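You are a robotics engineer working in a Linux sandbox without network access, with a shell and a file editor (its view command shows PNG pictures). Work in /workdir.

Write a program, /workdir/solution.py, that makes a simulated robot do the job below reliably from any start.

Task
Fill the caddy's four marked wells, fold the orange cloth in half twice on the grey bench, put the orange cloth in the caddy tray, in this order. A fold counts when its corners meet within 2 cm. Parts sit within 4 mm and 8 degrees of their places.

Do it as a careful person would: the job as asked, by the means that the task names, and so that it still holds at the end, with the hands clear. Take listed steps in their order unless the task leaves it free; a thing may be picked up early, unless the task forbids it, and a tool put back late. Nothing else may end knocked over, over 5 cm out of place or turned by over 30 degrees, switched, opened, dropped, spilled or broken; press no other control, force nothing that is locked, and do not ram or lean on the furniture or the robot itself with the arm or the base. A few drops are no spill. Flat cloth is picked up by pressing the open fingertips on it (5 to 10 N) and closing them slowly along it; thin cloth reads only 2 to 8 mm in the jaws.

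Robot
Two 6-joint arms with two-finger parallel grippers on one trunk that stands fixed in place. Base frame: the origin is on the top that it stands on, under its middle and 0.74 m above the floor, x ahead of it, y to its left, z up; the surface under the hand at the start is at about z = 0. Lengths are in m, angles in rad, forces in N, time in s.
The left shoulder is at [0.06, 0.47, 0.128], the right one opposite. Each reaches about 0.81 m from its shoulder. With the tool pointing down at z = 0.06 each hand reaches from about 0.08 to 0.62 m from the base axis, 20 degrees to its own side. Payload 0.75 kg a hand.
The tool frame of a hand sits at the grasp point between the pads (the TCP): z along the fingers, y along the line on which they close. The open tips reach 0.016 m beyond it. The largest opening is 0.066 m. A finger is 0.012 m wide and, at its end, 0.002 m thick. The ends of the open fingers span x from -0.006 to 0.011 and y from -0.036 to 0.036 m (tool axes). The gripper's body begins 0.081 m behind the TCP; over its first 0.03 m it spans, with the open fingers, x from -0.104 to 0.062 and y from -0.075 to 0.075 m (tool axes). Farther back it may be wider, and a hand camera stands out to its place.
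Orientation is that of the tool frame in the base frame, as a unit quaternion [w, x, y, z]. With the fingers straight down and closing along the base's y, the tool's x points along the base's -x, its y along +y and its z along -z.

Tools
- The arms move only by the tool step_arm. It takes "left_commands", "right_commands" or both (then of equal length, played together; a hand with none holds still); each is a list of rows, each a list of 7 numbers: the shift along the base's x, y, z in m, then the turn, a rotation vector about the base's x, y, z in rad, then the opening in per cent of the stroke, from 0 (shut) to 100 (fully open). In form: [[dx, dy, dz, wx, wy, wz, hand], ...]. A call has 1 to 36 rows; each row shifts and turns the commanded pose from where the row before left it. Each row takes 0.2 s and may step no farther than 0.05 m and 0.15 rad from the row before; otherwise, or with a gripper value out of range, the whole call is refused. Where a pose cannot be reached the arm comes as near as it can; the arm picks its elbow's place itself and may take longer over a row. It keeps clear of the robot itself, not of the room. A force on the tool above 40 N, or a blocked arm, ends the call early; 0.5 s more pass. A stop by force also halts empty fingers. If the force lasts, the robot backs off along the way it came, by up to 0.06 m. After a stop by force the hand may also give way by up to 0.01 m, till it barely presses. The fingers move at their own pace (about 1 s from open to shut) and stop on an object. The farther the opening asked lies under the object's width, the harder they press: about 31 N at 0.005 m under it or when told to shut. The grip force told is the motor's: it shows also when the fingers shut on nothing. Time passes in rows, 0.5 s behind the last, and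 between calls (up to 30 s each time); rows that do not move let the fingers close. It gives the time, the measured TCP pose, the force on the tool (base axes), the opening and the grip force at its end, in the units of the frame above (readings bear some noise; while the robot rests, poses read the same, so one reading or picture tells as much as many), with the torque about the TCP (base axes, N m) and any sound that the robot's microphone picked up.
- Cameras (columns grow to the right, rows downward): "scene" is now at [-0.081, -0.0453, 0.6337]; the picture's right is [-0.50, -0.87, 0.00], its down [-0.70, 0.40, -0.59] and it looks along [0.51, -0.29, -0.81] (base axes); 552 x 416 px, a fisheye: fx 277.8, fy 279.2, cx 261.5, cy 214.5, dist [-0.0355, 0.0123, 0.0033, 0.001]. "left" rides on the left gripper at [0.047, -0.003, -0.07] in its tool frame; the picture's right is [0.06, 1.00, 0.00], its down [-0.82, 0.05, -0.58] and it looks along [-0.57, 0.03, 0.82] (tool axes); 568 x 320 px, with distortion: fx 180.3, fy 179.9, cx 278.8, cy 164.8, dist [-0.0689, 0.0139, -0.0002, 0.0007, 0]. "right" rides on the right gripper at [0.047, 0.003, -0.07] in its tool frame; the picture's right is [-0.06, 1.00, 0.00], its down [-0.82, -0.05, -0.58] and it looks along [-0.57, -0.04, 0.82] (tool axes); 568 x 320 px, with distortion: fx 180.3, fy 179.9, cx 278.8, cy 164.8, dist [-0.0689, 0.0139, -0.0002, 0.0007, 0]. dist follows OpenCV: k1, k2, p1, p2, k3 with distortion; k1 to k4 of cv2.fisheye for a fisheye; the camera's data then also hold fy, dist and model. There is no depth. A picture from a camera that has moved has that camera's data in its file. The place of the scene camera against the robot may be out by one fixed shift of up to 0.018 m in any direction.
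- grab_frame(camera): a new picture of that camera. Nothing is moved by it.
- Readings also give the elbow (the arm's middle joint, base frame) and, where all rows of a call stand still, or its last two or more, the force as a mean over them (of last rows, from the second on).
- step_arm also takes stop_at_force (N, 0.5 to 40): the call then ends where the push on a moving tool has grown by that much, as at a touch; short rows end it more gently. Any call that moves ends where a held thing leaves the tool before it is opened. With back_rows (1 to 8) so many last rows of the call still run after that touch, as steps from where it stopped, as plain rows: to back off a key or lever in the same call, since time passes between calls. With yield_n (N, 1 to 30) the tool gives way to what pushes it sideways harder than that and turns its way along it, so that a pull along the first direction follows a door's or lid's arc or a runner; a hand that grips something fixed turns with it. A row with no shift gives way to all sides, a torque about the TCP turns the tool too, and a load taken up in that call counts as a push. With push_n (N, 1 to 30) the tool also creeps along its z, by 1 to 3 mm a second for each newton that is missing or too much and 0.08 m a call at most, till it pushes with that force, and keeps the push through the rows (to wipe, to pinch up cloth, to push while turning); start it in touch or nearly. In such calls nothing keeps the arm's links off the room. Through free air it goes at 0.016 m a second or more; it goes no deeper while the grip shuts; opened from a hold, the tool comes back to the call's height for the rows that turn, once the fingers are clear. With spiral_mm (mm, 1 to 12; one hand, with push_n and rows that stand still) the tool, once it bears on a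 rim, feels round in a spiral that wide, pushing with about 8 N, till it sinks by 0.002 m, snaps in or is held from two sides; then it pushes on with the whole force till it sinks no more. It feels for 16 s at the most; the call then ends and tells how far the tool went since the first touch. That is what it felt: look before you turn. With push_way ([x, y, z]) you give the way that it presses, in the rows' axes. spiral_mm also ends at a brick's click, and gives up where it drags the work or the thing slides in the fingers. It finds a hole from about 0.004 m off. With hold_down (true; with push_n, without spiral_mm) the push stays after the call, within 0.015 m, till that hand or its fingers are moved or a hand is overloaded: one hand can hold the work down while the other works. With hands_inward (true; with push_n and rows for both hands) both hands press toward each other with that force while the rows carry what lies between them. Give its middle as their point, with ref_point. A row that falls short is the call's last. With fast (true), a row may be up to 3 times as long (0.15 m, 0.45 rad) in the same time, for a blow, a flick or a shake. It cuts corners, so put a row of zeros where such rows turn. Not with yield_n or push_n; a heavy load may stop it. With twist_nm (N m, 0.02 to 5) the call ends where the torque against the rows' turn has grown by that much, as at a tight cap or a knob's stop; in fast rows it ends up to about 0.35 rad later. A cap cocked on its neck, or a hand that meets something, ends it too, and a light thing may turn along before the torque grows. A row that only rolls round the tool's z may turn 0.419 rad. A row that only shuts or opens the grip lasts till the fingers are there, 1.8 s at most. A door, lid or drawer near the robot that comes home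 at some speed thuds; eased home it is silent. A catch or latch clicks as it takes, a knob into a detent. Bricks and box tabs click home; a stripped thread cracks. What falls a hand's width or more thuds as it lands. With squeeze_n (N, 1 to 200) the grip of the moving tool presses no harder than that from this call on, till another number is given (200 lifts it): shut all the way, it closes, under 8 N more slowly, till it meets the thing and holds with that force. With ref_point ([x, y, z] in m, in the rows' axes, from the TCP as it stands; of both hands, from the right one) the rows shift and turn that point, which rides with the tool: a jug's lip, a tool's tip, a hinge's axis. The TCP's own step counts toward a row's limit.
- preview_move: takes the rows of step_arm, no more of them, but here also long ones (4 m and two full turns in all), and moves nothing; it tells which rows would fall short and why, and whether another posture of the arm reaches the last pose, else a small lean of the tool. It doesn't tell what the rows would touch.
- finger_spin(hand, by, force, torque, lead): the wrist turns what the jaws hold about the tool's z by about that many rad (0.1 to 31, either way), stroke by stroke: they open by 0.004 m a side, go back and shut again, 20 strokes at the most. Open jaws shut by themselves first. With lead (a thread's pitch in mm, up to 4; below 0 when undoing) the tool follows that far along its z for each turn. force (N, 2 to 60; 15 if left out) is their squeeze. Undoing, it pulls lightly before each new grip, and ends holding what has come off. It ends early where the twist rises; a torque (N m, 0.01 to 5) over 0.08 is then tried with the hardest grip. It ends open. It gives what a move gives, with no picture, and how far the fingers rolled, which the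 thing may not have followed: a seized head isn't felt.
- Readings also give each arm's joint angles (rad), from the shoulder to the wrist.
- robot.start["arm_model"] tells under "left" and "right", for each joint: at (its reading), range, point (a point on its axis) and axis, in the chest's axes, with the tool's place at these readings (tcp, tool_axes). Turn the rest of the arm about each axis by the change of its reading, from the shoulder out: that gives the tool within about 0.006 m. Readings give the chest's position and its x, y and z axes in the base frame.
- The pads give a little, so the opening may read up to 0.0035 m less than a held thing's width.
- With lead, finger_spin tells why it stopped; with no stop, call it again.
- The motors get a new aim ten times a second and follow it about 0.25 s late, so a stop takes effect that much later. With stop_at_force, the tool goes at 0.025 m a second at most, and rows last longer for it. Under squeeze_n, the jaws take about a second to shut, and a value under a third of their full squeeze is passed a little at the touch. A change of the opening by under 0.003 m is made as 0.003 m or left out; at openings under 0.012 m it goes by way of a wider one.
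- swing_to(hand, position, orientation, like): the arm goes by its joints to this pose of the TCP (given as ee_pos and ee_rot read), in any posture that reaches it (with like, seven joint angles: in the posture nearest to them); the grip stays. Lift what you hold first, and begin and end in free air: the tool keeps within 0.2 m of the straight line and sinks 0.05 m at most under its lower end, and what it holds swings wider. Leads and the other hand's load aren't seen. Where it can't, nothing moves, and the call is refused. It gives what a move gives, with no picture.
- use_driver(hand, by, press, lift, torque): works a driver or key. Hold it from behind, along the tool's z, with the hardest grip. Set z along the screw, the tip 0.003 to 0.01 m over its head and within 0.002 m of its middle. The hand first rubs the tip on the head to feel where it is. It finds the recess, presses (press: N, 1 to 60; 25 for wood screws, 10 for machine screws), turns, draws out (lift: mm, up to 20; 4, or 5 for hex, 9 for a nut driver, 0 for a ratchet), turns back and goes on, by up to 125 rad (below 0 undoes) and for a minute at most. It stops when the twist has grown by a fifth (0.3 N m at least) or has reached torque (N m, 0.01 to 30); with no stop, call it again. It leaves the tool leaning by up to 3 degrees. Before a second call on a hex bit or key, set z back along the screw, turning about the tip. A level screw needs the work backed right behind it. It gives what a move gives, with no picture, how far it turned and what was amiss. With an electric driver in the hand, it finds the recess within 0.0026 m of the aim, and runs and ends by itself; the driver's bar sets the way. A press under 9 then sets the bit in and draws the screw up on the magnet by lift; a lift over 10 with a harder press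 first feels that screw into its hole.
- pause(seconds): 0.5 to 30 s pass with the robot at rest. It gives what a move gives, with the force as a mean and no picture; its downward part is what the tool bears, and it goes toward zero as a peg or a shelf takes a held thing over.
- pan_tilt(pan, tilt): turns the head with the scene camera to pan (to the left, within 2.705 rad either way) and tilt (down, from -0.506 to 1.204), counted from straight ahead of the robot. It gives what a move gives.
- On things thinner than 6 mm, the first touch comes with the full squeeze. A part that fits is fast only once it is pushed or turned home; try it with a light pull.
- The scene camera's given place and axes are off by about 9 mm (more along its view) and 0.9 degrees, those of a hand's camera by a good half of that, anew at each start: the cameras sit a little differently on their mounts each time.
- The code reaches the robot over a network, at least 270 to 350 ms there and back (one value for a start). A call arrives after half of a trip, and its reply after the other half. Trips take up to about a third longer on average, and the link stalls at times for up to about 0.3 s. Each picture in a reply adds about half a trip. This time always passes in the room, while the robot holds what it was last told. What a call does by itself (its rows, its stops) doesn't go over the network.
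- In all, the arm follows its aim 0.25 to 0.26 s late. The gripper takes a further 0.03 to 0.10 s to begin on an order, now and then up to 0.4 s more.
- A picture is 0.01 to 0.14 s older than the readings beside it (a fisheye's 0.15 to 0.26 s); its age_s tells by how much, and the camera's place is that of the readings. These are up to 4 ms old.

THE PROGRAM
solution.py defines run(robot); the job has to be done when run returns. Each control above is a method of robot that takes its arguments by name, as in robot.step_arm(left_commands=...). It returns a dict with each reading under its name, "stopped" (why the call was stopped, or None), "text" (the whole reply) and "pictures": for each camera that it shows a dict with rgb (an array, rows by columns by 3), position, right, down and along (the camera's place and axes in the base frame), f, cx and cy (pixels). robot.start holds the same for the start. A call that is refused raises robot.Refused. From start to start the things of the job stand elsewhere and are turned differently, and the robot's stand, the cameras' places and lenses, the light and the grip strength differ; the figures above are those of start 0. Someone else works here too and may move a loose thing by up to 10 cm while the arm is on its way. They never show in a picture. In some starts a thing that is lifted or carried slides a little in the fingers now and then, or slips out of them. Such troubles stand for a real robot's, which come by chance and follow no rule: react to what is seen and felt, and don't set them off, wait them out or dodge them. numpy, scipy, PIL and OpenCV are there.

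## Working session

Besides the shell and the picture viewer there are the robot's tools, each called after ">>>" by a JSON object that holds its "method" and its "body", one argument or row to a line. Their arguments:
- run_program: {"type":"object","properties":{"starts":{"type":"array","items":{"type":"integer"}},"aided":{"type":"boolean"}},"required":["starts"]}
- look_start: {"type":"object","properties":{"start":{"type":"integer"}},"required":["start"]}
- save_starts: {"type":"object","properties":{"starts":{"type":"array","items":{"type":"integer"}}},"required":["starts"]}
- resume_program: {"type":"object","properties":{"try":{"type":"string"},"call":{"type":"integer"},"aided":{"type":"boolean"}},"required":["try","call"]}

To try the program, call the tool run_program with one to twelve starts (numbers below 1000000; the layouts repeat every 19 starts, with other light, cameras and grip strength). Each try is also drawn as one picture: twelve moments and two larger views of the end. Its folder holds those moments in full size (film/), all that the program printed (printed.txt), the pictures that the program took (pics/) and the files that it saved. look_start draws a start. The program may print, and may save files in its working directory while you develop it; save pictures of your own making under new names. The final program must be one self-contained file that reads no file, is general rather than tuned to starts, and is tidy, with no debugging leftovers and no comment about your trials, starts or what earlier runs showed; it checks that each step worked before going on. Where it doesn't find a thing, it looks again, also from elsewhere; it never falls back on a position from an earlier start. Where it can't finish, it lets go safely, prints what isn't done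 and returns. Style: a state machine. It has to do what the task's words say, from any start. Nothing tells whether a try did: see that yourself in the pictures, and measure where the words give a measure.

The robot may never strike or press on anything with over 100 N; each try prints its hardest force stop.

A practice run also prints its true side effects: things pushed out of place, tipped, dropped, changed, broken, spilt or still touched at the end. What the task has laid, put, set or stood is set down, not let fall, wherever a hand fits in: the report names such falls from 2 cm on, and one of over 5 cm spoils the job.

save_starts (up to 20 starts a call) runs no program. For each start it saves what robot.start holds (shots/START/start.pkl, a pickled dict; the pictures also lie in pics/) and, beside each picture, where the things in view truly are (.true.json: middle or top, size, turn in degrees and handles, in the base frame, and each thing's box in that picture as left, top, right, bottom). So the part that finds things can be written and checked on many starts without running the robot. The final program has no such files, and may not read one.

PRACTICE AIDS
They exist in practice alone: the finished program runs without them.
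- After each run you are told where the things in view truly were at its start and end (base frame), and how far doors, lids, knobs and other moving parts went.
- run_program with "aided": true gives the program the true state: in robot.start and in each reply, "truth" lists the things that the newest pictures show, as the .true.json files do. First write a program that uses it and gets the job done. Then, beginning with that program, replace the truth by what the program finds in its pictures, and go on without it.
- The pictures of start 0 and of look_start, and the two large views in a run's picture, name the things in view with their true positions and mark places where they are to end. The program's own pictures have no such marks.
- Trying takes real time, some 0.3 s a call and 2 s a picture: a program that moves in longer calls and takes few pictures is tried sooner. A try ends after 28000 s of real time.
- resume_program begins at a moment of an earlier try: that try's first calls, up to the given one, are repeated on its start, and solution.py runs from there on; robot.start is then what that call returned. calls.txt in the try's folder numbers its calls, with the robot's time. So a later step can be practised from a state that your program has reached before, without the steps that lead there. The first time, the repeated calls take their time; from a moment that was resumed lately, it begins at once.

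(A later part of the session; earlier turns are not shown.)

```bash
cd /workdir; wc -l dev/p*.py; cat dev/p1_base.py dev/p3_arms.py
```

```text
  213 dev/p1_base.py
  327 dev/p2_vision.py
  170 dev/p3_arms.py
   68 dev/p4_parts.py
   21 dev/p7_dbg.py
  388 dev/p8_job.py
 1187 total
"""Fill the caddy's wells, fold the cloth twice and lay it in the caddy's tray."""
from collections import Counter, namedtuple

import cv2
import numpy as np
from scipy.spatial.transform import Rotation

# ---------------------------------------------------------------- geometry

UP = np.array([0.0, 0.0, 1.0])
HANDS = ("left", "right")
SHOULDER = {"left": np.array([0.06, 0.47, 0.128]), "right": np.array([0.06, -0.47, 0.128])}
UPPER_ARM, FOREARM, WRIST_TO_TCP, ELBOW_OFFSET = 0.3059, 0.3, 0.2, 0.1974
STROKE = 0.066
TIP = np.array([0.003, 0.0, 0.016])         # middle of the fingertips, tool axes
WALL_X, TALL = 0.72, 0.5
POLE = np.array([[0.0, 0.0, 0.045, TALL]])  # the head's pole as an obstacle: x, y, radius, top


def first(pair):
    return pair[0]


def unit(v):
    return v / (np.linalg.norm(v, axis=-1, keepdims=True) + 1e-12)


def wrap(angle):
    return (angle + np.pi) % (2 * np.pi) - np.pi


def level(v, z=0.0):
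    """The same place on the bench, at height z."""
    return np.array([v[0], v[1], z])


def way(angle):
    return np.array([np.cos(angle), np.sin(angle), 0.0])


def bearing(v):
    return np.arctan2(v[1], v[0])


def turn(rotvec):
    return Rotation.from_rotvec(rotvec).as_matrix()


def turn_between(start, end):
    return Rotation.from_matrix(end @ start.T).as_rotvec()


def tool_axes(yaw, lean=0.0, toward=None):
    """Fingers down, the camera facing along yaw, then the fingers leant toward a bearing."""
    toward = yaw if toward is None else toward
    return turn(lean * way(toward - np.pi / 2)) @ turn(yaw * UP) @ np.diag([-1.0, 1.0, -1.0])


def other_hand(hand):
    return HANDS[1 - HANDS.index(hand)]


def outward(hand, point):
    return bearing(point - SHOULDER[hand])


def reachable(hand, point, axes, span=0.585):
    """Whether the arm holds this pose elbow-up, clear of its joint limits and of a straight wrist."""
    wrist = point - WRIST_TO_TCP * axes[:, 2] - SHOULDER[hand]
    reach = np.linalg.norm(wrist)
    if not 0.17 < reach < span:
        return False
    slope = np.arctan2(np.hypot(wrist[0], wrist[1]), wrist[2])
    fore = slope + np.arccos((FOREARM ** 2 + reach ** 2 - UPPER_ARM ** 2) / (2 * FOREARM * reach))
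    m = (turn(bearing(wrist) * UP) @ turn([0, fore, 0])).T @ axes
    roll, pitch, spin = np.arctan2(m[1, 2], m[0, 2]), np.arccos(m[2, 2]), np.arctan2(m[2, 1], -m[2, 0])
    return abs(bearing(wrist)) < 2.2 and abs(roll) < 1.5 and 0.25 < pitch < 2.1 and abs(spin) < 2.85


# ---------------------------------------------------------------- pictures

# hue range in degrees, least saturation, range of brightness (the bench has 1)
COLOURS = {
    "teal": (178, 201, 0.25, 0.0, 1.2),
    "blue": (203, 222, 0.30, 0.3, 1.6),
    "green": (115, 155, 0.30, 0.25, 1.4),
    "red": (-10, 13, 0.35, 0.3, 1.5),
    "brown": (12, 40, 0.22, 0.15, 0.66),
    "orange": (16, 38, 0.30, 0.15, 2.0),
}


class View:
    """One picture with its camera model; the colours are balanced so that the bench is white."""

    def __init__(self, shot):
        self.origin = np.array(shot["position"], float)
        self.axes = np.array([shot["right"], shot["down"], shot["along"]], float)
        self.focal = np.array([shot["f"], shot["fy"]])
        self.centre = np.array([shot["cx"], shot["cy"]])
        self.dist = np.array(shot["dist"], float)
        self.fisheye = shot["model"] == "fisheye"
        rgb = np.asarray(shot["rgb"], np.float32)
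        self.height, self.width = rgb.shape[:2]
        some = rgb[::3, ::3].reshape(-1, 3)
        top = some.max(1)
        grey = some[(top > 90) & (top < 250) & (some.min(1) > 0.68 * top)]
        self.rgb = rgb / (np.median(grey, 0) if len(grey) > 50 else np.float32(170))
        self.hue, self.sat, self.val = cv2.split(
            cv2.cvtColor(cv2.GaussianBlur(self.rgb, (0, 0), 0.8), cv2.COLOR_RGB2HSV))
        self.free = np.ones((self.height, self.width), bool)        # pixels that nothing known covers

    def mask(self, colour, strict=1.0):
        if colour == "white":
            return (self.sat < 0.2) & (self.val > 0.55)
        if colour == "black":
            return (self.sat < 0.3) & (self.val < 0.5)
        low, high, sat, dark, bright = COLOURS[colour]
        tinted = ((self.hue - low) % 360 < high - low) & (self.sat > strict * sat)
        return tinted & (self.val > dark) & (self.val < bright)

    def project(self, points):
        local = (np.asarray(points) - self.origin) @ self.axes.T
        xy = local[..., :2] / np.maximum(local[..., 2:], 1e-3)
        r2 = (xy ** 2).sum(-1, keepdims=True)
        k = self.dist
        if self.fisheye:
            r = np.sqrt(r2) + 1e-9
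            t = np.arctan(r)
            xy = xy * t * np.polyval([*k[::-1], 1.0], t * t) / r
        else:
            r2 = np.minimum(r2, 6.0)
            skew = 2 * xy * (xy @ k[[3, 2]])[..., None] + r2 * k[[3, 2]]
            xy = xy * (1 + r2 * (k[0] + r2 * (k[1] + r2 * k[4]))) + skew
        return xy * self.focal + self.centre

    def rays(self, pixels):
        pixels = np.asarray(pixels, float).reshape(-1, 1, 2)
        matrix = np.diag([*self.focal, 1.0])
        matrix[:2, 2] = self.centre
        undo = cv2.fisheye.undistortPoints if self.fisheye else cv2.undistortPoints
        xy = undo(pixels, matrix, self.dist).reshape(-1, 2)
        return unit(np.c_[xy, np.ones(len(xy))] @ self.axes)

    def on_plane(self, pixels, z=0.0):
        rays = self.rays(pixels)
        return self.origin + rays * ((z - self.origin[2]) / np.minimum(rays[:, 2:], -0.05))

    def inside(self, pixels, margin=2):
        return ((pixels >= margin) & (pixels < np.array([self.width, self.height]) - 1 - margin)).all(-1)

    def sample(self, image, pixels):
        """Values of an image at a two-dimensional array of pixel positions; 0 beyond the picture."""
        pixels = np.asarray(pixels, np.float32)
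        return cv2.remap(image.astype(np.float32), pixels[..., 0], pixels[..., 1], cv2.INTER_LINEAR)

    def holds(self, mask, pixels):
        return self.sample(mask, pixels[None])[0] > 0.5

    def snap(self, signal, pixels, normals, reach):
        """Moves each pixel along its normal to where the signal falls most steeply; also gives that fall."""
        steps = np.arange(-reach - 1.0, reach + 1.25, 0.5)
        along = normals[:, ::-1] * [1, -1]
        lines = pixels[:, None] + steps[:, None] * normals[:, None]
        profile = sum(self.sample(signal, lines + side * along[:, None]) for side in (-1, 0, 1)) / 3
        fall = profile[:, :-3] - profile[:, 3:]
        fall = np.linalg.norm(fall, axis=-1) if fall.ndim == 3 else fall
        middle = steps[:-3] + 0.75
        best = (fall * (1 - 0.4 * (middle / reach) ** 2))[:, 1:-1].argmax(1) + 1
        before, peak, after = (fall[np.arange(len(best)), best + i] for i in (-1, 0, 1))
        shift = np.clip(0.5 * (after - before) / np.maximum(2 * peak - before - after, 1e-6), -1, 1)
        return pixels + (middle[best] + 0.5 * shift)[:, None] * normals, peak

    def normals(self, points, tangents, away):
        """Picture normals of edges through points, on the side to which away points."""
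        pixels = self.project(points)
        normals = unit(self.project(points + 1e-3 * tangents) - pixels)[:, ::-1] * [1, -1]
        side = ((self.project(points + 1e-3 * away) - pixels) * normals).sum(1, keepdims=True)
        return pixels, normals * np.where(side < 0, -1, 1)


class Plan:
    """A square grid over a level plane, onto which pictures are laid out as seen from above."""

    def __init__(self, middle, half, cell, z=0.0):
        self.cell, self.size = cell, 2 * int(half / cell) + 1
        self.corner = np.array(middle[:2]) - cell * (self.size // 2)
        grid = np.stack(np.meshgrid(*[np.arange(self.size)] * 2), -1)
        self.points = np.dstack([self.place(grid), np.full(grid.shape[:2], z)])

    def place(self, cells):
        return self.corner + np.asarray(cells) * self.cell

    def cells(self, points):
        return (np.asarray(points)[..., :2] - self.corner) / self.cell

    def lay(self, view, image):
        return view.sample(image, view.project(self.points))

    def fill(self, polygon):
        image = np.zeros((self.size, self.size), np.uint8)
        return cv2.fillPoly(image, [np.int32(np.round(16 * self.cells(polygon)))], 1, shift=4)


def hull(points):
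    return cv2.convexHull(np.float32(points)[:, :2].copy())[:, 0].astype(float)


def ring(count, start=0.0, end=2 * np.pi):
    angles = start + (np.arange(count) + 0.5) * (end - start) / count
    return np.c_[np.cos(angles), np.sin(angles), np.zeros(count)]


# ---------------------------------------------------------------- the robot

class Setback(Exception):
    """A step did not go as planned."""


class Arms:
    """Moves the soft arms to absolute poses, closing the loop on their readings, and takes pictures."""

    def __init__(self, robot):
        self.robot, self.reply = robot, robot.start
        self.pose, self.opening, self.mount, self.offsets = {}, {}, {}, {}
        self.take(robot.start)
        self.aim = dict(self.pose)
        for hand in HANDS:
            tcp, axes = self.pose[hand]
            view = View(robot.start["pictures"][hand])
            self.opening[hand] = STROKE if self.gap(hand) > 0.05 else 0.0
            self.mount[hand] = ((view.origin - tcp) @ axes, view.axes @ axes)
            self.offsets[hand] = [finger_offset(view, tcp, axes, self.gap(hand))]

    def take(self, reply):
        self.reply = reply
        for hand in HANDS:
            w, x, y, z = reply[hand + "_ee_rot"]
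            self.pose[hand] = (np.array(reply[hand + "_ee_pos"], float), Rotation.from_quat([x, y, z, w]).as_matrix())

    def gap(self, hand):
        return self.reply[hand + "_finger_gap"]

    def squeeze(self, hand):
        return self.reply[hand + "_finger_force"]

    def point(self, hand, local):
        tcp, axes = self.pose[hand]
        return tcp + axes @ local

    def play(self, rows, **options):
        """Plays rows of (shift, turn, opening in m); a stop that was not asked for is a setback."""
        for begin in range(0, len(next(iter(rows.values()))), 36):
            commands = {hand + "_commands": [[*map(float, row[:6]), float(np.clip(100 * row[6] / STROKE, 0, 100))]
                                             for row in rows[hand][begin:begin + 36]] for hand in rows}
            self.take(self.robot.step_arm(**commands, **options))
            if self.reply["stopped"]:
                log("STOP", self.reply["stopped"])  #D
                self.aim.update({hand: self.pose[hand] for hand in rows})
                if "stop_at_force" in options:
                    return
                raise Setback(self.reply["stopped"])

    def move(self, paths, step=0.04, trust=0.5, rest=0, **options):
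        """Runs each hand through its list of poses. The share trust of the present lag is taken to last."""
        rows = {hand: [] for hand in paths}
        for hand in paths:
            (aim, axes), (tcp, read) = self.aim[hand], self.pose[hand]
            self.aim[hand] = (aim + trust * (tcp - aim), turn(trust * turn_between(axes, read)) @ axes)
        for goals in zip(*paths.values()):
            legs = {hand: np.r_[goal - self.aim[hand][0], turn_between(self.aim[hand][1], axes)]
                    for hand, (goal, axes) in zip(paths, goals)}
            count = 1 + int(max(max(np.linalg.norm(leg[:3]) / step, np.linalg.norm(leg[3:]) / 0.14)
                                for leg in legs.values()))
            for hand, goal in zip(paths, goals):
                rows[hand] += [np.r_[legs[hand] / count, self.opening[hand]]] * count
                self.aim[hand] = goal
        for hand in paths:
            rows[hand] += [np.r_[np.zeros(6), self.opening[hand]]] * rest
        self.play(rows, **options)
        for hand in paths: log("   move", hand, self.aim[hand][0], "lag", (1000 * (self.pose[hand][0] - self.aim[hand][0])).round(1), np.degrees(turn_between(self.aim[hand][1], self.pose[hand][1])).round(1), "F", self.reply[hand + "_wrist_force"], self.gap(hand), self.squeeze(hand))  #D

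    def shift(self, shifts, step=0.04, **options):
        """Shifts the command of each hand by so much, whatever its lag."""
        self.move({hand: [(self.aim[hand][0] + by, self.aim[hand][1])] for hand, by in shifts.items()},
                  step=step, trust=0.0, **options)

    def settle(self, goals, local, tolerance, tries=4):
        """Nudges the hands until the point local (tool axes) of each reads at its goal; gives the miss left."""
        for attempt in range(tries + 1):
            misses = {hand: goal - self.point(hand, local) for hand, goal in goals.items()}
            worst = max(np.linalg.norm(miss / tolerance) for miss in misses.values())
            log("   settle", [(1000 * m).round(1) for m in misses.values()])  #D
            if worst < 1 or attempt == tries:
                return max(np.linalg.norm(miss) for miss in misses.values())
            self.shift({hand: miss * min(1, 0.015 / np.linalg.norm(miss)) for hand, miss in misses.items()}, 0.008)

    def grip(self, openings, rows=1, **options):
        """Changes the openings over so many rows."""
        ramps = {hand: np.linspace(self.opening[hand], goal, rows + 1)[1:] for hand, goal in openings.items()}
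        self.opening.update(openings)
        self.play({hand: [np.r_[np.zeros(6), opening] for opening in (*ramp, ramp[-1])]
                   for hand, ramp in ramps.items()}, **options)
        for hand in openings: log("   grip", hand, self.gap(hand), self.squeeze(hand), self.pose[hand][0], self.reply[hand + "_wrist_force"])  #D

    def touch(self, hands, force):
        """Lets the hands sink until they press down with that force."""
        for _ in range(4):
            before = {hand: self.pose[hand][0][2] for hand in hands}
            self.press({hand: self.opening[hand] for hand in hands}, force, 3)
            if all(before[hand] - self.pose[hand][0][2] < 0.003 for hand in hands):
                return
        raise Setback("the hand found nothing to rest on")

    def press(self, openings, force, rows):
        """Changes the openings while the hands keep pressing down."""
        try:
            self.grip(openings, rows, push_n=force, push_way=[0, 0, -1])
        finally:
            for hand in openings:
                self.aim[hand] = (self.pose[hand][0] - (0 if self.reply["stopped"] else 0.008) * UP, self.aim[hand][1])

    def look(self, camera):
        """A picture; that of a hand has its mounting error taken out and the fingers marked."""
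        view = View(self.robot.grab_frame(camera=camera)["pictures"][camera])
        if camera in HANDS:
            place, facing = self.mount[camera]
            axes = Rotation.from_matrix(view.axes.T @ facing).as_matrix()
            tcp, offsets = view.origin - axes @ place, self.offsets[camera]
            self.pose[camera] = (tcp, axes)
            if len(offsets) < 3 and self.gap(camera) > STROKE - 0.001:
                offsets.append(finger_offset(view, tcp, axes, self.gap(camera)))
                log("offsets", offsets)  #D
            view.origin = view.origin - axes @ max(offsets, key=lambda offset: offset[1])[0]
            view.free = ~finger_cover(view, tcp, axes, self.gap(camera))
        return view

    def head(self, pan, tilt):
        self.take(self.robot.pan_tilt(pan=pan, tilt=tilt))


# ---------------------------------------------------------------- room for the hands

def hand_points(gap):
    """Points on the outside of a gripper with its camera (tool axes)."""
    sections = [(0.016, -0.002, 0.008, 0.002), (0.002, -0.008, 0.013, 0.007), (-0.012, -0.012, 0.016, 0.011),
                (-0.026, -0.016, 0.019, 0.016), (-0.04, -0.02, 0.023, 0.021), (-0.053, -0.024, 0.03, 0.034),
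                (-0.07, -0.024, 0.03, 0.04)]
    fingers = [[x, side * (gap / 2 + y), z] for z, back, front, thick in sections
               for x in (back, front) for y in (0, thick) for side in (-1, 1)]
    body = [[x, y, -0.085] for x in np.linspace(-0.104, 0.062, 8) for y in np.linspace(-0.075, 0.075, 7)
            if x > -0.05 or abs(y) < 0.03]
    camera = [[x, y, z] for x, z in ((0.035, -0.06), (0.05, -0.062), (0.066, -0.08)) for y in (-0.022, 0, 0.022)]
    return np.array(fingers + body + camera)


def clearance(points, obstacles):
    """Least distance of points from the bench's back wall and from obstacles, rows of (x, y, radius, top)."""
    beside = np.linalg.norm(points[:, None, :2] - obstacles[:, :2], axis=2) - obstacles[:, 2]
    above = points[:, 2:] - obstacles[:, 3]
    apart = np.where((beside > 0) & (above > 0), np.hypot(beside, above), np.maximum(beside, above))
    return min(apart.min(), WALL_X - points[:, 0].max())


def spin_of(hand, pose):
    """How far the hand is turned from having its camera on the shoulder's side."""
    return wrap(bearing(np.cross(pose[1][:, 1], UP)) - outward(hand, pose[0]))


def route(hand, start, goal, points, obstacles, margin=0.025):
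    """Poses up, across and down that keep points (tool axes) clear of the obstacles and the wrist within its roll."""
    stops = [start, goal]
    if abs(spin_of(hand, start) - spin_of(hand, goal)) > 2.2:
        middle = (start[0] + goal[0]) / 2
        stops.insert(1, (middle, tool_axes(outward(hand, middle), 0.3)))
    sweep = np.vstack([a[0] + t * (b[0] - a[0]) + points @ (turn(t * turn_between(a[1], b[1])) @ a[1]).T
                       for a, b in zip(stops, stops[1:]) for t in np.linspace(0, 1, 14)])
    lift = max(0.0, margin - sweep[:, 2].min())
    for obstacle in obstacles[obstacles[:, 3] < TALL]:
        near = np.linalg.norm(sweep[:, :2] - obstacle[:2], axis=1) < obstacle[2] + margin
        lift = max(lift, obstacle[3] + margin - sweep[near, 2].min(initial=1.0))
    return [(point + lift * UP, axes) for point, axes in stops] + [goal]
```

```bash
cd /workdir; cat dev/p4_parts.py dev/p7_dbg.py dev/p8_job.py
```

```text
# ---------------------------------------------------------------- planning a part's move

Move = namedtuple("Move", "cost part hand pick place goal")
PAD = np.array([0.003, 0.0, 0.0])           # middle of the pads, tool axes


def grasp_at(part, pose, axes):
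    """The TCP that has the pads on a part; on a lying one the tips stay off the bench."""
    tcp = pose.foot + part.grip * pose.axis - axes @ PAD
    return tcp + UP * max(0.0, 0.021 - tcp[2])


def grasp_cost(hand, part, pose, axes, obstacles):
    """Lower for more room round the hand and a more natural posture; infinite where it cannot be done."""
    tcp = grasp_at(part, pose, axes)
    if not (reachable(hand, tcp, axes) and reachable(hand, tcp + 0.1 * UP, axes)):
        return np.inf
    points = tcp + hand_points(part.width + 0.02) @ axes.T
    room = min(clearance(points, obstacles), 0.01 + points[:, 2].min())
    if room < 0.003:
        return np.inf
    strain = 0 if reachable(hand, tcp, axes, 0.555) else 0.5
    return max(0.0, 0.025 - room) ** 2 / 1e-4 + 0.4 * spin_of(hand, (tcp, axes)) ** 2 + strain


def best_grasp(hand, part, pose, lean, obstacles):
    """The cheapest tool axes that hold the part as they would hold a standing one with that lean."""
    if pose.axis[2] > 0.7:
        options = [tool_axes(outward(hand, pose.foot) + spin, lean) for spin in np.arange(-2.4, 2.5, 0.2)]
    else:
        options = [tool_axes(bearing(pose.axis), lean - np.pi / 2)]
    near = obstacles[np.linalg.norm(obstacles[:, :2] - pose.foot[:2], axis=1) < 0.22 + obstacles[:, 2]]
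    near = np.vstack([near, POLE])
    return min(((grasp_cost(hand, part, pose, axes, near), axes) for axes in options), key=first)


def plan_move(part, pose, goals, hands, leans, obstacles):
    """The cheapest way to take a part from its pose to one of the goals."""
    best = Move(np.inf, part, None, None, None, None)
    for hand in hands:
        for lean in leans:
            cost, pick = best_grasp(hand, part, pose, lean, obstacles)
            cost += 3 * (lean - leans[0]) ** 2
            for goal in goals:
                if cost < best.cost:
                    more, place = best_grasp(hand, part, goal, lean, obstacles)
                    if cost + more < best.cost:
                        best = Move(cost + more, part, hand, pick, place, goal)
    return best


def footprint(part, pose):
    """The part as obstacles."""
    spots = pose.foot + pose.axis * np.linspace(0, part.height, 5)[:, None]
    return np.c_[spots[:, :2], np.full(5, part.radius), spots[:, 2] + part.radius * (1 - pose.axis[2])]


def free_spots(obstacles, caddy, wish, count):
    """Places on the bare bench with room round them, near the place wished for and apart from one another."""
    spots = np.array([[x, y, 0.0] for x in np.arange(0.12, 0.6, 0.02) for y in np.arange(-0.34, 0.36, 0.02)])
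    spots = spots[(np.abs(caddy.local(spots)[:, :2]) > [Caddy.HALF_X, Caddy.HALF_Y]).any(1)]
    room = (np.linalg.norm(spots[:, None, :2] - obstacles[:, :2], axis=2) - obstacles[:, 2]).min(1)
    chosen = []
    for index in np.argsort(np.linalg.norm(spots - wish, axis=1) - 6 * np.minimum(room, 0.07)):
        if room[index] > 0.03 and all(np.linalg.norm(spots[index] - spot) > 0.06 for spot in chosen):
            chosen.append(spots[index])
    return chosen[:count]

import time, pickle  #D
np.set_printoptions(precision=4, suppress=True, linewidth=220)  #D
DBG = dict(n=0, file=None, truth=None, count=0)  #D
def log(*a):  #D
    DBG["file"] = DBG["file"] or open("log.txt", "w")  #D
    print(f"#{DBG['n']}", *a, file=DBG["file"], flush=True)  #D
def draw(view, pixels, save=False, colour=(0, 255, 255), k=2):  #D
    if not hasattr(view, "im"): view.im = cv2.resize(np.uint8(np.clip(view.rgb * 170, 0, 255))[..., ::-1].copy(), None, fx=k, fy=k, interpolation=cv2.INTER_CUBIC)  #D
    for p in np.clip(pixels, -999, 999): cv2.circle(view.im, (int((p[0] + .5) * k), int((p[1] + .5) * k)), 1, colour, -1)  #D
    cv2.imwrite(f"d{DBG['n']:04d}.jpg", view.im)  #D
def keep(name, image): cv2.imwrite(f"{name}{DBG['n']:04d}.jpg", image)  #D
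class Spy:  #D
    def __init__(s, robot): s.r, s.start, s.Refused, s.f = robot, robot.start, robot.Refused, open("data.pkl", "wb"); DBG["truth"] = robot.start.get("truth")  #D
    def __getattr__(s, name):  #D
        def call(**k):  #D
            r = getattr(s.r, name)(**k); DBG["n"] += 1  #D
            if r.get("truth"): DBG["truth"] = r["truth"]  #D
            q = {a: v for a, v in r.items() if a not in ("text", "pictures")}; q["pictures"] = {c: {a: v for a, v in p.items() if a != "rgb"} for c, p in (r.get("pictures") or {}).items()}  #D
            pickle.dump(dict(n=DBG["n"], name=name, k=k, r=q), s.f); s.f.flush()  #D
            return r  #D
        return call  #D
# ---------------------------------------------------------------- the job

PARK = {"left": (np.array([0.22, 0.5, 0.25]), tool_axes(0.0)), "right": (np.array([0.25, -0.47, 0.25]), tool_axes(0.0))}
LOOKOUTS = (("right", (0.28, -0.2, 0.3)), ("left", (0.28, 0.15, 0.3)), ("right", (0.45, -0.2, 0.26)),
            ("left", (0.45, 0.15, 0.26)))


class Job:
    """A state machine: each state does one step, checks it and returns the state that follows."""

    def __init__(self, robot):
        self.arms = Arms(robot)
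        self.caddy = None
        self.parts = {}                 # where each part was last seen
        self.seated = set()
        self.misses = []                # (part, place) where a closer look did not find it
        self.tries = Counter()
        self.move = None                # the move under way
        self.held = None                # pose of the held part in tool axes
        self.clutter = np.zeros((0, 4))

    # ------------------------------------------------------------ shared steps

    def obstacles(self, but=None):
        rows = [POLE, self.clutter] + [footprint(part, pose) for part, pose in self.parts.items() if part is not but]
        if self.caddy is not None:
            corners = self.caddy.outline(margin=-0.004)
            for a, b in zip(corners, np.roll(corners, 1, axis=0)):
                rows += [[[*spot[:2], 0.004, Caddy.TOP]] for spot in np.linspace(a, b, 12)]
        return np.vstack(rows)

    def travel(self, hand, goal, load=None, but=None, step=0.045):
        """Takes a hand, with the points of its load (tool axes), to a pose over whatever stands between."""
        points = hand_points(self.arms.opening[hand])
        points = points if load is None else np.vstack([points, load])
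        self.arms.move({hand: route(hand, self.arms.pose[hand], goal, points, self.obstacles(but))}, step)

    def park(self):
        arms, paths = self.arms, {}
        for hand in HANDS:
            tcp, axes = arms.pose[hand]
            if np.linalg.norm(tcp - PARK[hand][0]) > 0.04:
                start = (level(tcp, max(tcp[2], 0.2)), axes)
                poses = route(hand, start, PARK[hand], hand_points(STROKE), self.obstacles())
                paths[hand] = [start] + poses + poses[-1:] * (4 - len(poses))
        if paths:
            arms.move(paths, 0.048)

    def overview(self):
        """Parks the hands and takes a scene picture, in which the caddy is found anew."""
        self.park()
        for pan in (0.0, -0.45, 0.45):
            self.arms.head(pan, 1.0)
            view = self.arms.look("scene")
            score, caddy = Caddy.search(view, np.array([0.38, -0.1, 0.0]), np.arange(0, 6.28, 0.17), 0.33)
            log("overview caddy", score)  #D
            if score > 0.35:
                yaws = bearing(caddy.axes[:, 0]) + np.arange(-0.15, 0.16, 0.03)
                self.place_caddy(Caddy.search(view, caddy.origin, yaws, 0.02)[1])
                return view
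        raise Setback("the caddy is not in sight")

    def place_caddy(self, caddy):
        self.caddy = caddy
        self.parts.update({part: caddy.seat(part) for part in self.seated})

    def map_clutter(self, view):
        """Notes where the bench is not bare, leaving out the caddy and the parts."""
        plan = Plan((0.36, 0.0), 0.62, 0.004)
        known = np.any([view.mask("teal", 0.5)] + [part.cover(view, pose, 0.008) for part, pose in self.parts.items()], 0)
        busy = plan.lay(view, ((view.sat > 0.14) | (view.val < 0.55)) & ~known) > 0.5
        busy &= plan.fill(self.caddy.outline(margin=0.03)) == 0
        busy &= (plan.points[..., 0] > 0.08) & (plan.points[..., 0] < WALL_X - 0.03)
        spots, counts = np.unique(np.round(plan.points[busy][:, :2] / 0.02), axis=0, return_counts=True)
        spots = 0.02 * spots[counts > 2]
        soft = view.holds(view.mask("orange"), view.project(np.c_[spots, np.zeros(len(spots))]))
        self.clutter = np.c_[spots, np.full(len(spots), 0.01), np.where(soft, 0.03, 0.042)]

    # ------------------------------------------------------------ filling the wells

    def locate(self, view, part):
        """Looks for a loose part anywhere in a picture, standing or lying."""
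        def doubt(spot):
            failed = sum(other is part and np.linalg.norm(level(spot - place)) < 0.06 for other, place in self.misses)
            return 0.1 * failed + (0.3 if abs(spot[1]) > 0.42 else 0) + (1 if abs(spot[1]) > 0.7 else 0)

        score, pose = part.search(view, doubt)
        if score < 0.6 or self.tries[part]:
            fallen = part.search(view, doubt, lying=True)
            log("lying", fallen)  #D
            score, pose = max((score, pose), (fallen[0] - 0.05, fallen[1]), key=first)
        log("locate", part.name, score, pose)  #D
        if score > 0.42:
            self.parts[part] = pose

    def in_well(self, view, part):
        """Whether the picture shows the part standing in its well."""
        free, view.free = view.free, view.free & ~view.mask("teal", 0.5)
        score, _ = part.slide(view, self.caddy.seat(part), 0.007, 0.001)
        view.free = free
        log("in_well", part.name, score)  #D
        return score > 0.35

    def survey(self):
        view = self.overview()
        self.seated = {part for part in self.seated if self.in_well(view, part)}
        self.parts = {part: self.caddy.seat(part) for part in self.seated}
        for part in PARTS:
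            if part not in self.seated:
                self.locate(view, part)
        self.map_clutter(view)
        if len(self.seated) == len(PARTS):
            return self.survey_cloth
        return self.choose_part if len(self.parts) == len(PARTS) else self.search_bench

    def search_bench(self):
        """Looks through the hand cameras for the parts that the scene camera does not show."""
        for hand, point in LOOKOUTS:
            missing = [part for part in PARTS if part not in self.parts]
            if missing:
                self.arms.opening[hand] = STROKE
                self.travel(hand, (np.array(point), tool_axes(outward(hand, np.array(point)), 0.1)))
                view = self.arms.look(hand)
                for part in missing:
                    self.locate(view, part)
                self.park()
        return self.choose_part

    def plan_for(self, part):
        """Straight into the well if that is comfortable, else first to a better place or back onto its foot."""
        pose, obstacles = self.parts[part], self.obstacles(part)
        if pose.axis[2] < 0.7:
            spots = free_spots(obstacles, self.caddy, level(pose.foot), 4)
            move = plan_move(part, pose, [Pose(spot, UP) for spot in spots], HANDS, (0.95, 1.05, 1.15), obstacles)
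            turned = [Pose(spot + part.radius * UP - part.grip * axis, axis) for spot in spots[:2] for axis in ring(10)]
            if not np.isfinite(move.cost):
                turned = [goal for goal in turned if any(
                    best_grasp(hand, part, goal, 1.0, obstacles)[0] < 5 for hand in HANDS)]
                move = plan_move(part, pose, turned, HANDS, (1.57, 1.3, 1.85, 1.05, 2.1), obstacles)
            return move
        move = plan_move(part, pose, [self.caddy.seat(part)], ["right"], (0.2, 0.1, 0.0, 0.3, 0.4, 0.5, 0.6), obstacles)
        if move.cost > 6:
            spots = free_spots(obstacles, self.caddy, np.array([0.25, -0.1, 0.0]), 3)
            goals = [Pose(spot, UP) for spot in spots if np.linalg.norm(spot - pose.foot) > 0.06]
            relay = plan_move(part, pose, goals, HANDS, (0.2, 0.0, 0.4, 0.6, 0.8), obstacles)
            move = min(move, relay._replace(cost=relay.cost + 6 + 3 * self.tries[part]), key=first)
        return move

    def choose_part(self):
        """Takes the far wells first, so that the hand camera has the empty ones under it."""
        waiting = [part for part in self.parts if part not in self.seated and self.tries[part] < 9]
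        for part in sorted(waiting, key=lambda part: -np.linalg.norm(self.caddy.seat(part).foot - SHOULDER["right"])):
            self.move = self.plan_for(part)
            log("plan", part.name, self.move.cost, self.move.hand, self.move.goal)  #D
            if np.isfinite(self.move.cost):
                self.tries[part] += 1
                return self.approach_part
        return None

    def see_part(self, view, part, tracking):
        """Finds a loose part in a hand camera's picture, where it was last seen or near there."""
        def upright(pose):
            return np.r_[pose.axis[:2] / 0.05, pose.foot[2] / 0.012]

        def fallen(pose):
            return np.r_[pose.axis[2] / 0.1, (pose.foot[2] - part.radius) / 0.012]

        last = self.parts[part]
        best = part.fit(view, last, upright if last.axis[2] > 0.7 else fallen) if tracking else (0.0, None)
        for lying in (False, True):
            if best[0] < 0.5:
                score, pose = part.search(view, lambda spot: int(np.linalg.norm(level(spot - last.foot)) > 0.18), lying)
                if score > 0.35:
                    best = max(best, part.fit(view, pose, fallen if lying else upright), key=first)
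        log("see_part", part.name, best)  #D
        if best[1]: draw(view, part.edges(view, best[1])[1])  #D
        return best[1] if best[0] > 0.4 else None

    def approach_part(self):
        """Looks at the part from above and from close by, and plans anew if it is not as it was planned for."""
        _, part, hand, axes, _, _ = self.move
        arms = self.arms
        if np.linalg.norm(arms.pose[other_hand(hand)][0] - PARK[other_hand(hand)][0]) > 0.04:
            self.park()
        arms.opening[hand] = STROKE
        for close in (False, True):
            last = self.parts[part]
            tcp = grasp_at(part, last, axes)
            if close:
                arms.move({hand: [(level(tcp, arms.pose[hand][0][2]), axes), (tcp + 0.04 * UP, axes)]}, 0.025, 1.0)
            else:
                self.travel(hand, (tcp + 0.095 * axes[:, 2] / axes[2, 2], axes))
            pose = self.see_part(arms.look(hand), part, close)
            if pose is None:
                self.misses.append((part, last.foot))
                return self.survey
            self.parts[part] = pose
            moved = np.linalg.norm(level(pose.foot - last.foot))
            if moved > (0.015 if close else 0.05) or pose.axis @ last.axis < 0.97:
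                arms.shift({hand: 0.06 * close * UP})
                return self.choose_part
        return self.grip_part

    def grip_part(self):
        _, part, hand, axes, _, _ = self.move
        arms, pose = self.arms, self.parts[part]
        if pose.axis[2] < 0.7:
            axes = turn(np.cross(axes[:, 1], unit(axes[:, 1] - pose.axis * (axes[:, 1] @ pose.axis)))) @ axes
        tcp = grasp_at(part, pose, axes)
        arms.opening[hand] = min(STROKE, part.width + 0.02)
        arms.move({hand: [(level(tcp, arms.pose[hand][0][2]), axes), (tcp, axes)]}, 0.015, 1.0)
        arms.settle({hand: tcp}, np.zeros(3), np.array([0.002, 0.002, 0.003]))
        tcp, axes = arms.pose[hand]
        self.held = Pose((pose.foot - tcp) @ axes * [1, 0, 1], unit(pose.axis @ axes * [1, 0, 1]))
        arms.grip({hand: part.width + 0.004})
        arms.grip({hand: 0.0})
        self.check_grip()
        return self.carry_part

    def check_grip(self):
        if abs(self.arms.gap(self.move.hand) - self.move.part.width) > 0.009:
            raise Setback(f"the {self.move.part.name} is not in the fingers")

    def see_held(self, view):
        """Measures how the part sits in the fingers, where it may have slid or turned; gives its pose."""
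        self.check_grip()
        part, (tcp, axes) = self.move.part, self.arms.pose[self.move.hand]
        last = Pose(tcp + axes @ self.held.foot, axes @ self.held.axis)
        up = (tcp - last.foot) @ last.axis

        def prior(pose):
            off = (pose.foot + up * pose.axis - last.foot - up * last.axis) @ axes
            return np.r_[off / [0.004, 0.0015, 0.008], (pose.axis - last.axis) @ axes / [0.08, 0.04, 0.08]]

        best = part.fit(view, last, prior, (6, 4, 3, 2))
        for slid, turned in ((0.007, 0), (0, 0.15), (0, -0.15), (0.015, 0), (0.01, 0.3), (0.01, -0.3), (-0.007, 0)):
            if best[0] < 0.5:
                axis = turn(turned * axes[:, 1]) @ last.axis
                guess = Pose(last.foot + up * last.axis - (up + slid) * axis, axis)
                best = max(best, part.fit(view, guess, prior, (10, 6, 3, 2)), key=first)
        share, pose = best if best[0] > 0.3 else (0.0, last)
        log("see_held", round(best[0], 2), (1000 * self.held.foot).round(1), "->", (1000 * (pose.foot - tcp) @ axes).round(1), np.degrees(pose.axis @ axes).round(1))  #D
        draw(view, part.edges(view, pose)[1])  #D
        self.held = Pose((pose.foot - tcp) @ axes, pose.axis @ axes)
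        view.free &= ~part.cover(view, pose)
        return pose

    def holding_at(self, foot, axis, axes):
        """The tool pose near these axes that puts the held part's foot and axis there."""
        axes = turn(np.cross(axes @ self.held.axis, axis)) @ axes
        return foot - axes @ self.held.foot, axes

    def load(self):
        """Points round both ends of the held part (tool axes)."""
        part, (foot, axis) = self.move.part, self.held
        return np.vstack([end + part.radius * ring(8) @ frame(axis).T for end in (foot, foot + part.height * axis)])

    def carry_part(self):
        _, part, hand, _, axes, goal = self.move
        arms = self.arms
        arms.shift({hand: 0.05 * UP}, 0.015)
        self.see_held(arms.look(hand))
        if np.linalg.norm(goal.foot - self.caddy.seat(part).foot) > 0.03:
            return self.stand_part
        tcp, axes = self.holding_at(goal.foot + 0.075 * UP, goal.axis, axes)
        lean = np.arccos(-axes[2, 2])
        for less in (lean - 0.15, lean - 0.3, 0.0):
            steep = turn(max(less, 0.0) * axes[:, 1]) @ axes
            if reachable(hand, tcp, steep):
                break
        self.travel(hand, (tcp - 0.03 * level(steep[:, 2]), steep), self.load(), part, 0.03)
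        view = arms.look(hand)
        self.see_held(view)
        yaws = bearing(self.caddy.axes[:, 0]) + np.arange(-0.6, 0.61, 0.05)
        score, caddy = Caddy.search(view, self.caddy.origin, yaws, 0.13)
        log("caddy search", score)  #D
        if score < 0.08:
            raise Setback("the caddy is not under the hand")
        self.see_caddy(view, caddy, 0.012)
        seat = self.caddy.seat(part)
        if np.linalg.norm(seat.foot - goal.foot) > 0.05:
            cost, axes = best_grasp(hand, part, seat, lean, self.obstacles(part))
            if not np.isfinite(cost):
                raise Setback("the well is out of reach")
        self.travel(hand, self.holding_at(seat.foot + 0.05 * seat.axis, seat.axis, axes), self.load(), part, 0.02)
        return self.align_part

    def see_caddy(self, view, caddy, leeway):
        """Fits the caddy in a hand camera's picture, leaving out what the parts in its wells cover."""
        for part in self.seated:
            view.free &= ~part.cover(view, caddy.seat(part), 0.002)
        count, caddy = caddy.fit(view, self.move.part.well, leeway)
        log("see_caddy", count, caddy.at(Caddy.WELLS[self.move.part.well]), np.degrees(caddy.axes[:2, 2]).round(1))  #D
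        draw(view, view.project(caddy.at(caddy.edges(caddy.local(view.origin))[0])))  #D
        draw(view, caddy.match(view, 2)[1], colour=(0, 0, 255))  #D
        if count < (25 if leeway > 0.003 else 10):
            raise Setback("the wells cannot be made out")
        self.place_caddy(caddy)

    def see_offset(self, leeway):
        """From one picture of both: the held part's foot and axis against the mouth of its well (caddy axes)."""
        view = self.arms.look(self.move.hand)
        pose = self.see_held(view)
        self.see_caddy(view, self.caddy, leeway)
        miss, axis = self.caddy.local(pose.foot) - Caddy.WELLS[self.move.part.well], pose.axis @ self.caddy.axes
        log("OFFSET", (1000 * miss).round(1), np.degrees(axis[:2]).round(1))  #D
        return miss, np.linalg.norm(axis[:2])

    def align_part(self):
        """Brings the foot just over the well, upright."""
        part, hand, arms = self.move.part, self.move.hand, self.arms
        for look in range(6):
            miss, lean = self.see_offset(0.002 if look else 0.006)
            if np.linalg.norm(miss[:2]) < 0.0009 + 0.0002 * look and miss[2] < 0.008 and lean < 0.06:
                break
            mouth, up = self.caddy.at(Caddy.WELLS[part.well]), self.caddy.axes[:, 2]
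            if lean > 0.03 or np.linalg.norm(miss[:2]) > 0.004:
                arms.move({hand: [self.holding_at(mouth + 0.016 * up, up, arms.pose[hand][1])]}, 0.015, 1.0)
            arms.settle({hand: mouth + 0.005 * up}, self.held.foot, np.array([0.0006, 0.0006, 0.002]), 6)
        return self.seat_part

    def seat_part(self):
        """Lowers the part into the well, and lets go only when it is seen to be in."""
        part, hand, arms = self.move.part, self.move.hand, self.arms
        mouth, up = self.caddy.at(Caddy.WELLS[part.well]), self.caddy.axes[:, 2]
        for depth in (0.0, 0.004, 0.011):
            arms.settle({hand: mouth - depth * up}, self.held.foot, np.array([0.001, 0.001, 0.002]), 1)
        miss, _ = self.see_offset(0.002)
        if miss[2] > -0.005 or np.linalg.norm(miss[:2]) > 0.005:
            arms.shift({hand: 0.04 * UP}, 0.01)
            self.tries[part] += 1
            if self.tries[part] >= 9:
                raise Setback(f"the {part.name} does not go into its well")
            return self.align_part
        arms.settle({hand: self.caddy.seat(part).foot}, self.held.foot, np.array([0.004, 0.004, 0.002]), 2)
        self.seated.add(part)
        self.parts[part] = self.caddy.seat(part)
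        return self.release_part

    def stand_part(self):
        """Sets the held part down on the bench."""
        _, part, hand, _, axes, goal = self.move
        self.travel(hand, self.holding_at(goal.foot + 0.03 * UP, goal.axis, axes), self.load(), part, 0.03)
        self.see_held(self.arms.look(hand))
        self.arms.move({hand: [self.holding_at(goal.foot + 0.012 * UP, goal.axis, axes)]}, 0.01, 1.0)
        self.arms.touch([hand], 3)
        self.parts[part] = goal
        return self.release_part

    def release_part(self):
        part, hand, arms = self.move.part, self.move.hand, self.arms
        self.held = None
        arms.grip({hand: part.width + 0.014}, 3)
        arms.shift({hand: 0.09 * UP}, 0.02)
        return self.survey

    def survey_cloth(self):
        return None

    # ------------------------------------------------------------ setbacks

    def recover(self):
        """Puts back a part that is still held, frees the hands and starts from a new look."""
        arms = self.arms
        if self.held is not None and arms.gap(self.move.hand) > 0.012 and self.tries["put back"] < self.tries["setback"]:
            self.tries["put back"] = self.tries["setback"] + 1
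            arms.shift({self.move.hand: 0.04 * UP}, 0.02)
            self.move = self.move._replace(place=self.move.pick, goal=self.parts[self.move.part])
            return self.stand_part
        self.held = None
        arms.grip({hand: max(arms.gap(hand), 0.045) for hand in HANDS})
        return self.survey

    def run(self):
        state = self.survey
        while state and self.tries["setback"] < 6:
            log("== STATE", state.__name__, self.arms.reply["t"], self.move and self.move.part.name)  #D
            try:
                state = state()
            except Setback as setback:
                log("SETBACK", setback)  #D
                self.tries["setback"] += 1
                state = self.recover


def run(robot):
    robot = Spy(robot)  #D
    Job(robot).run()
```

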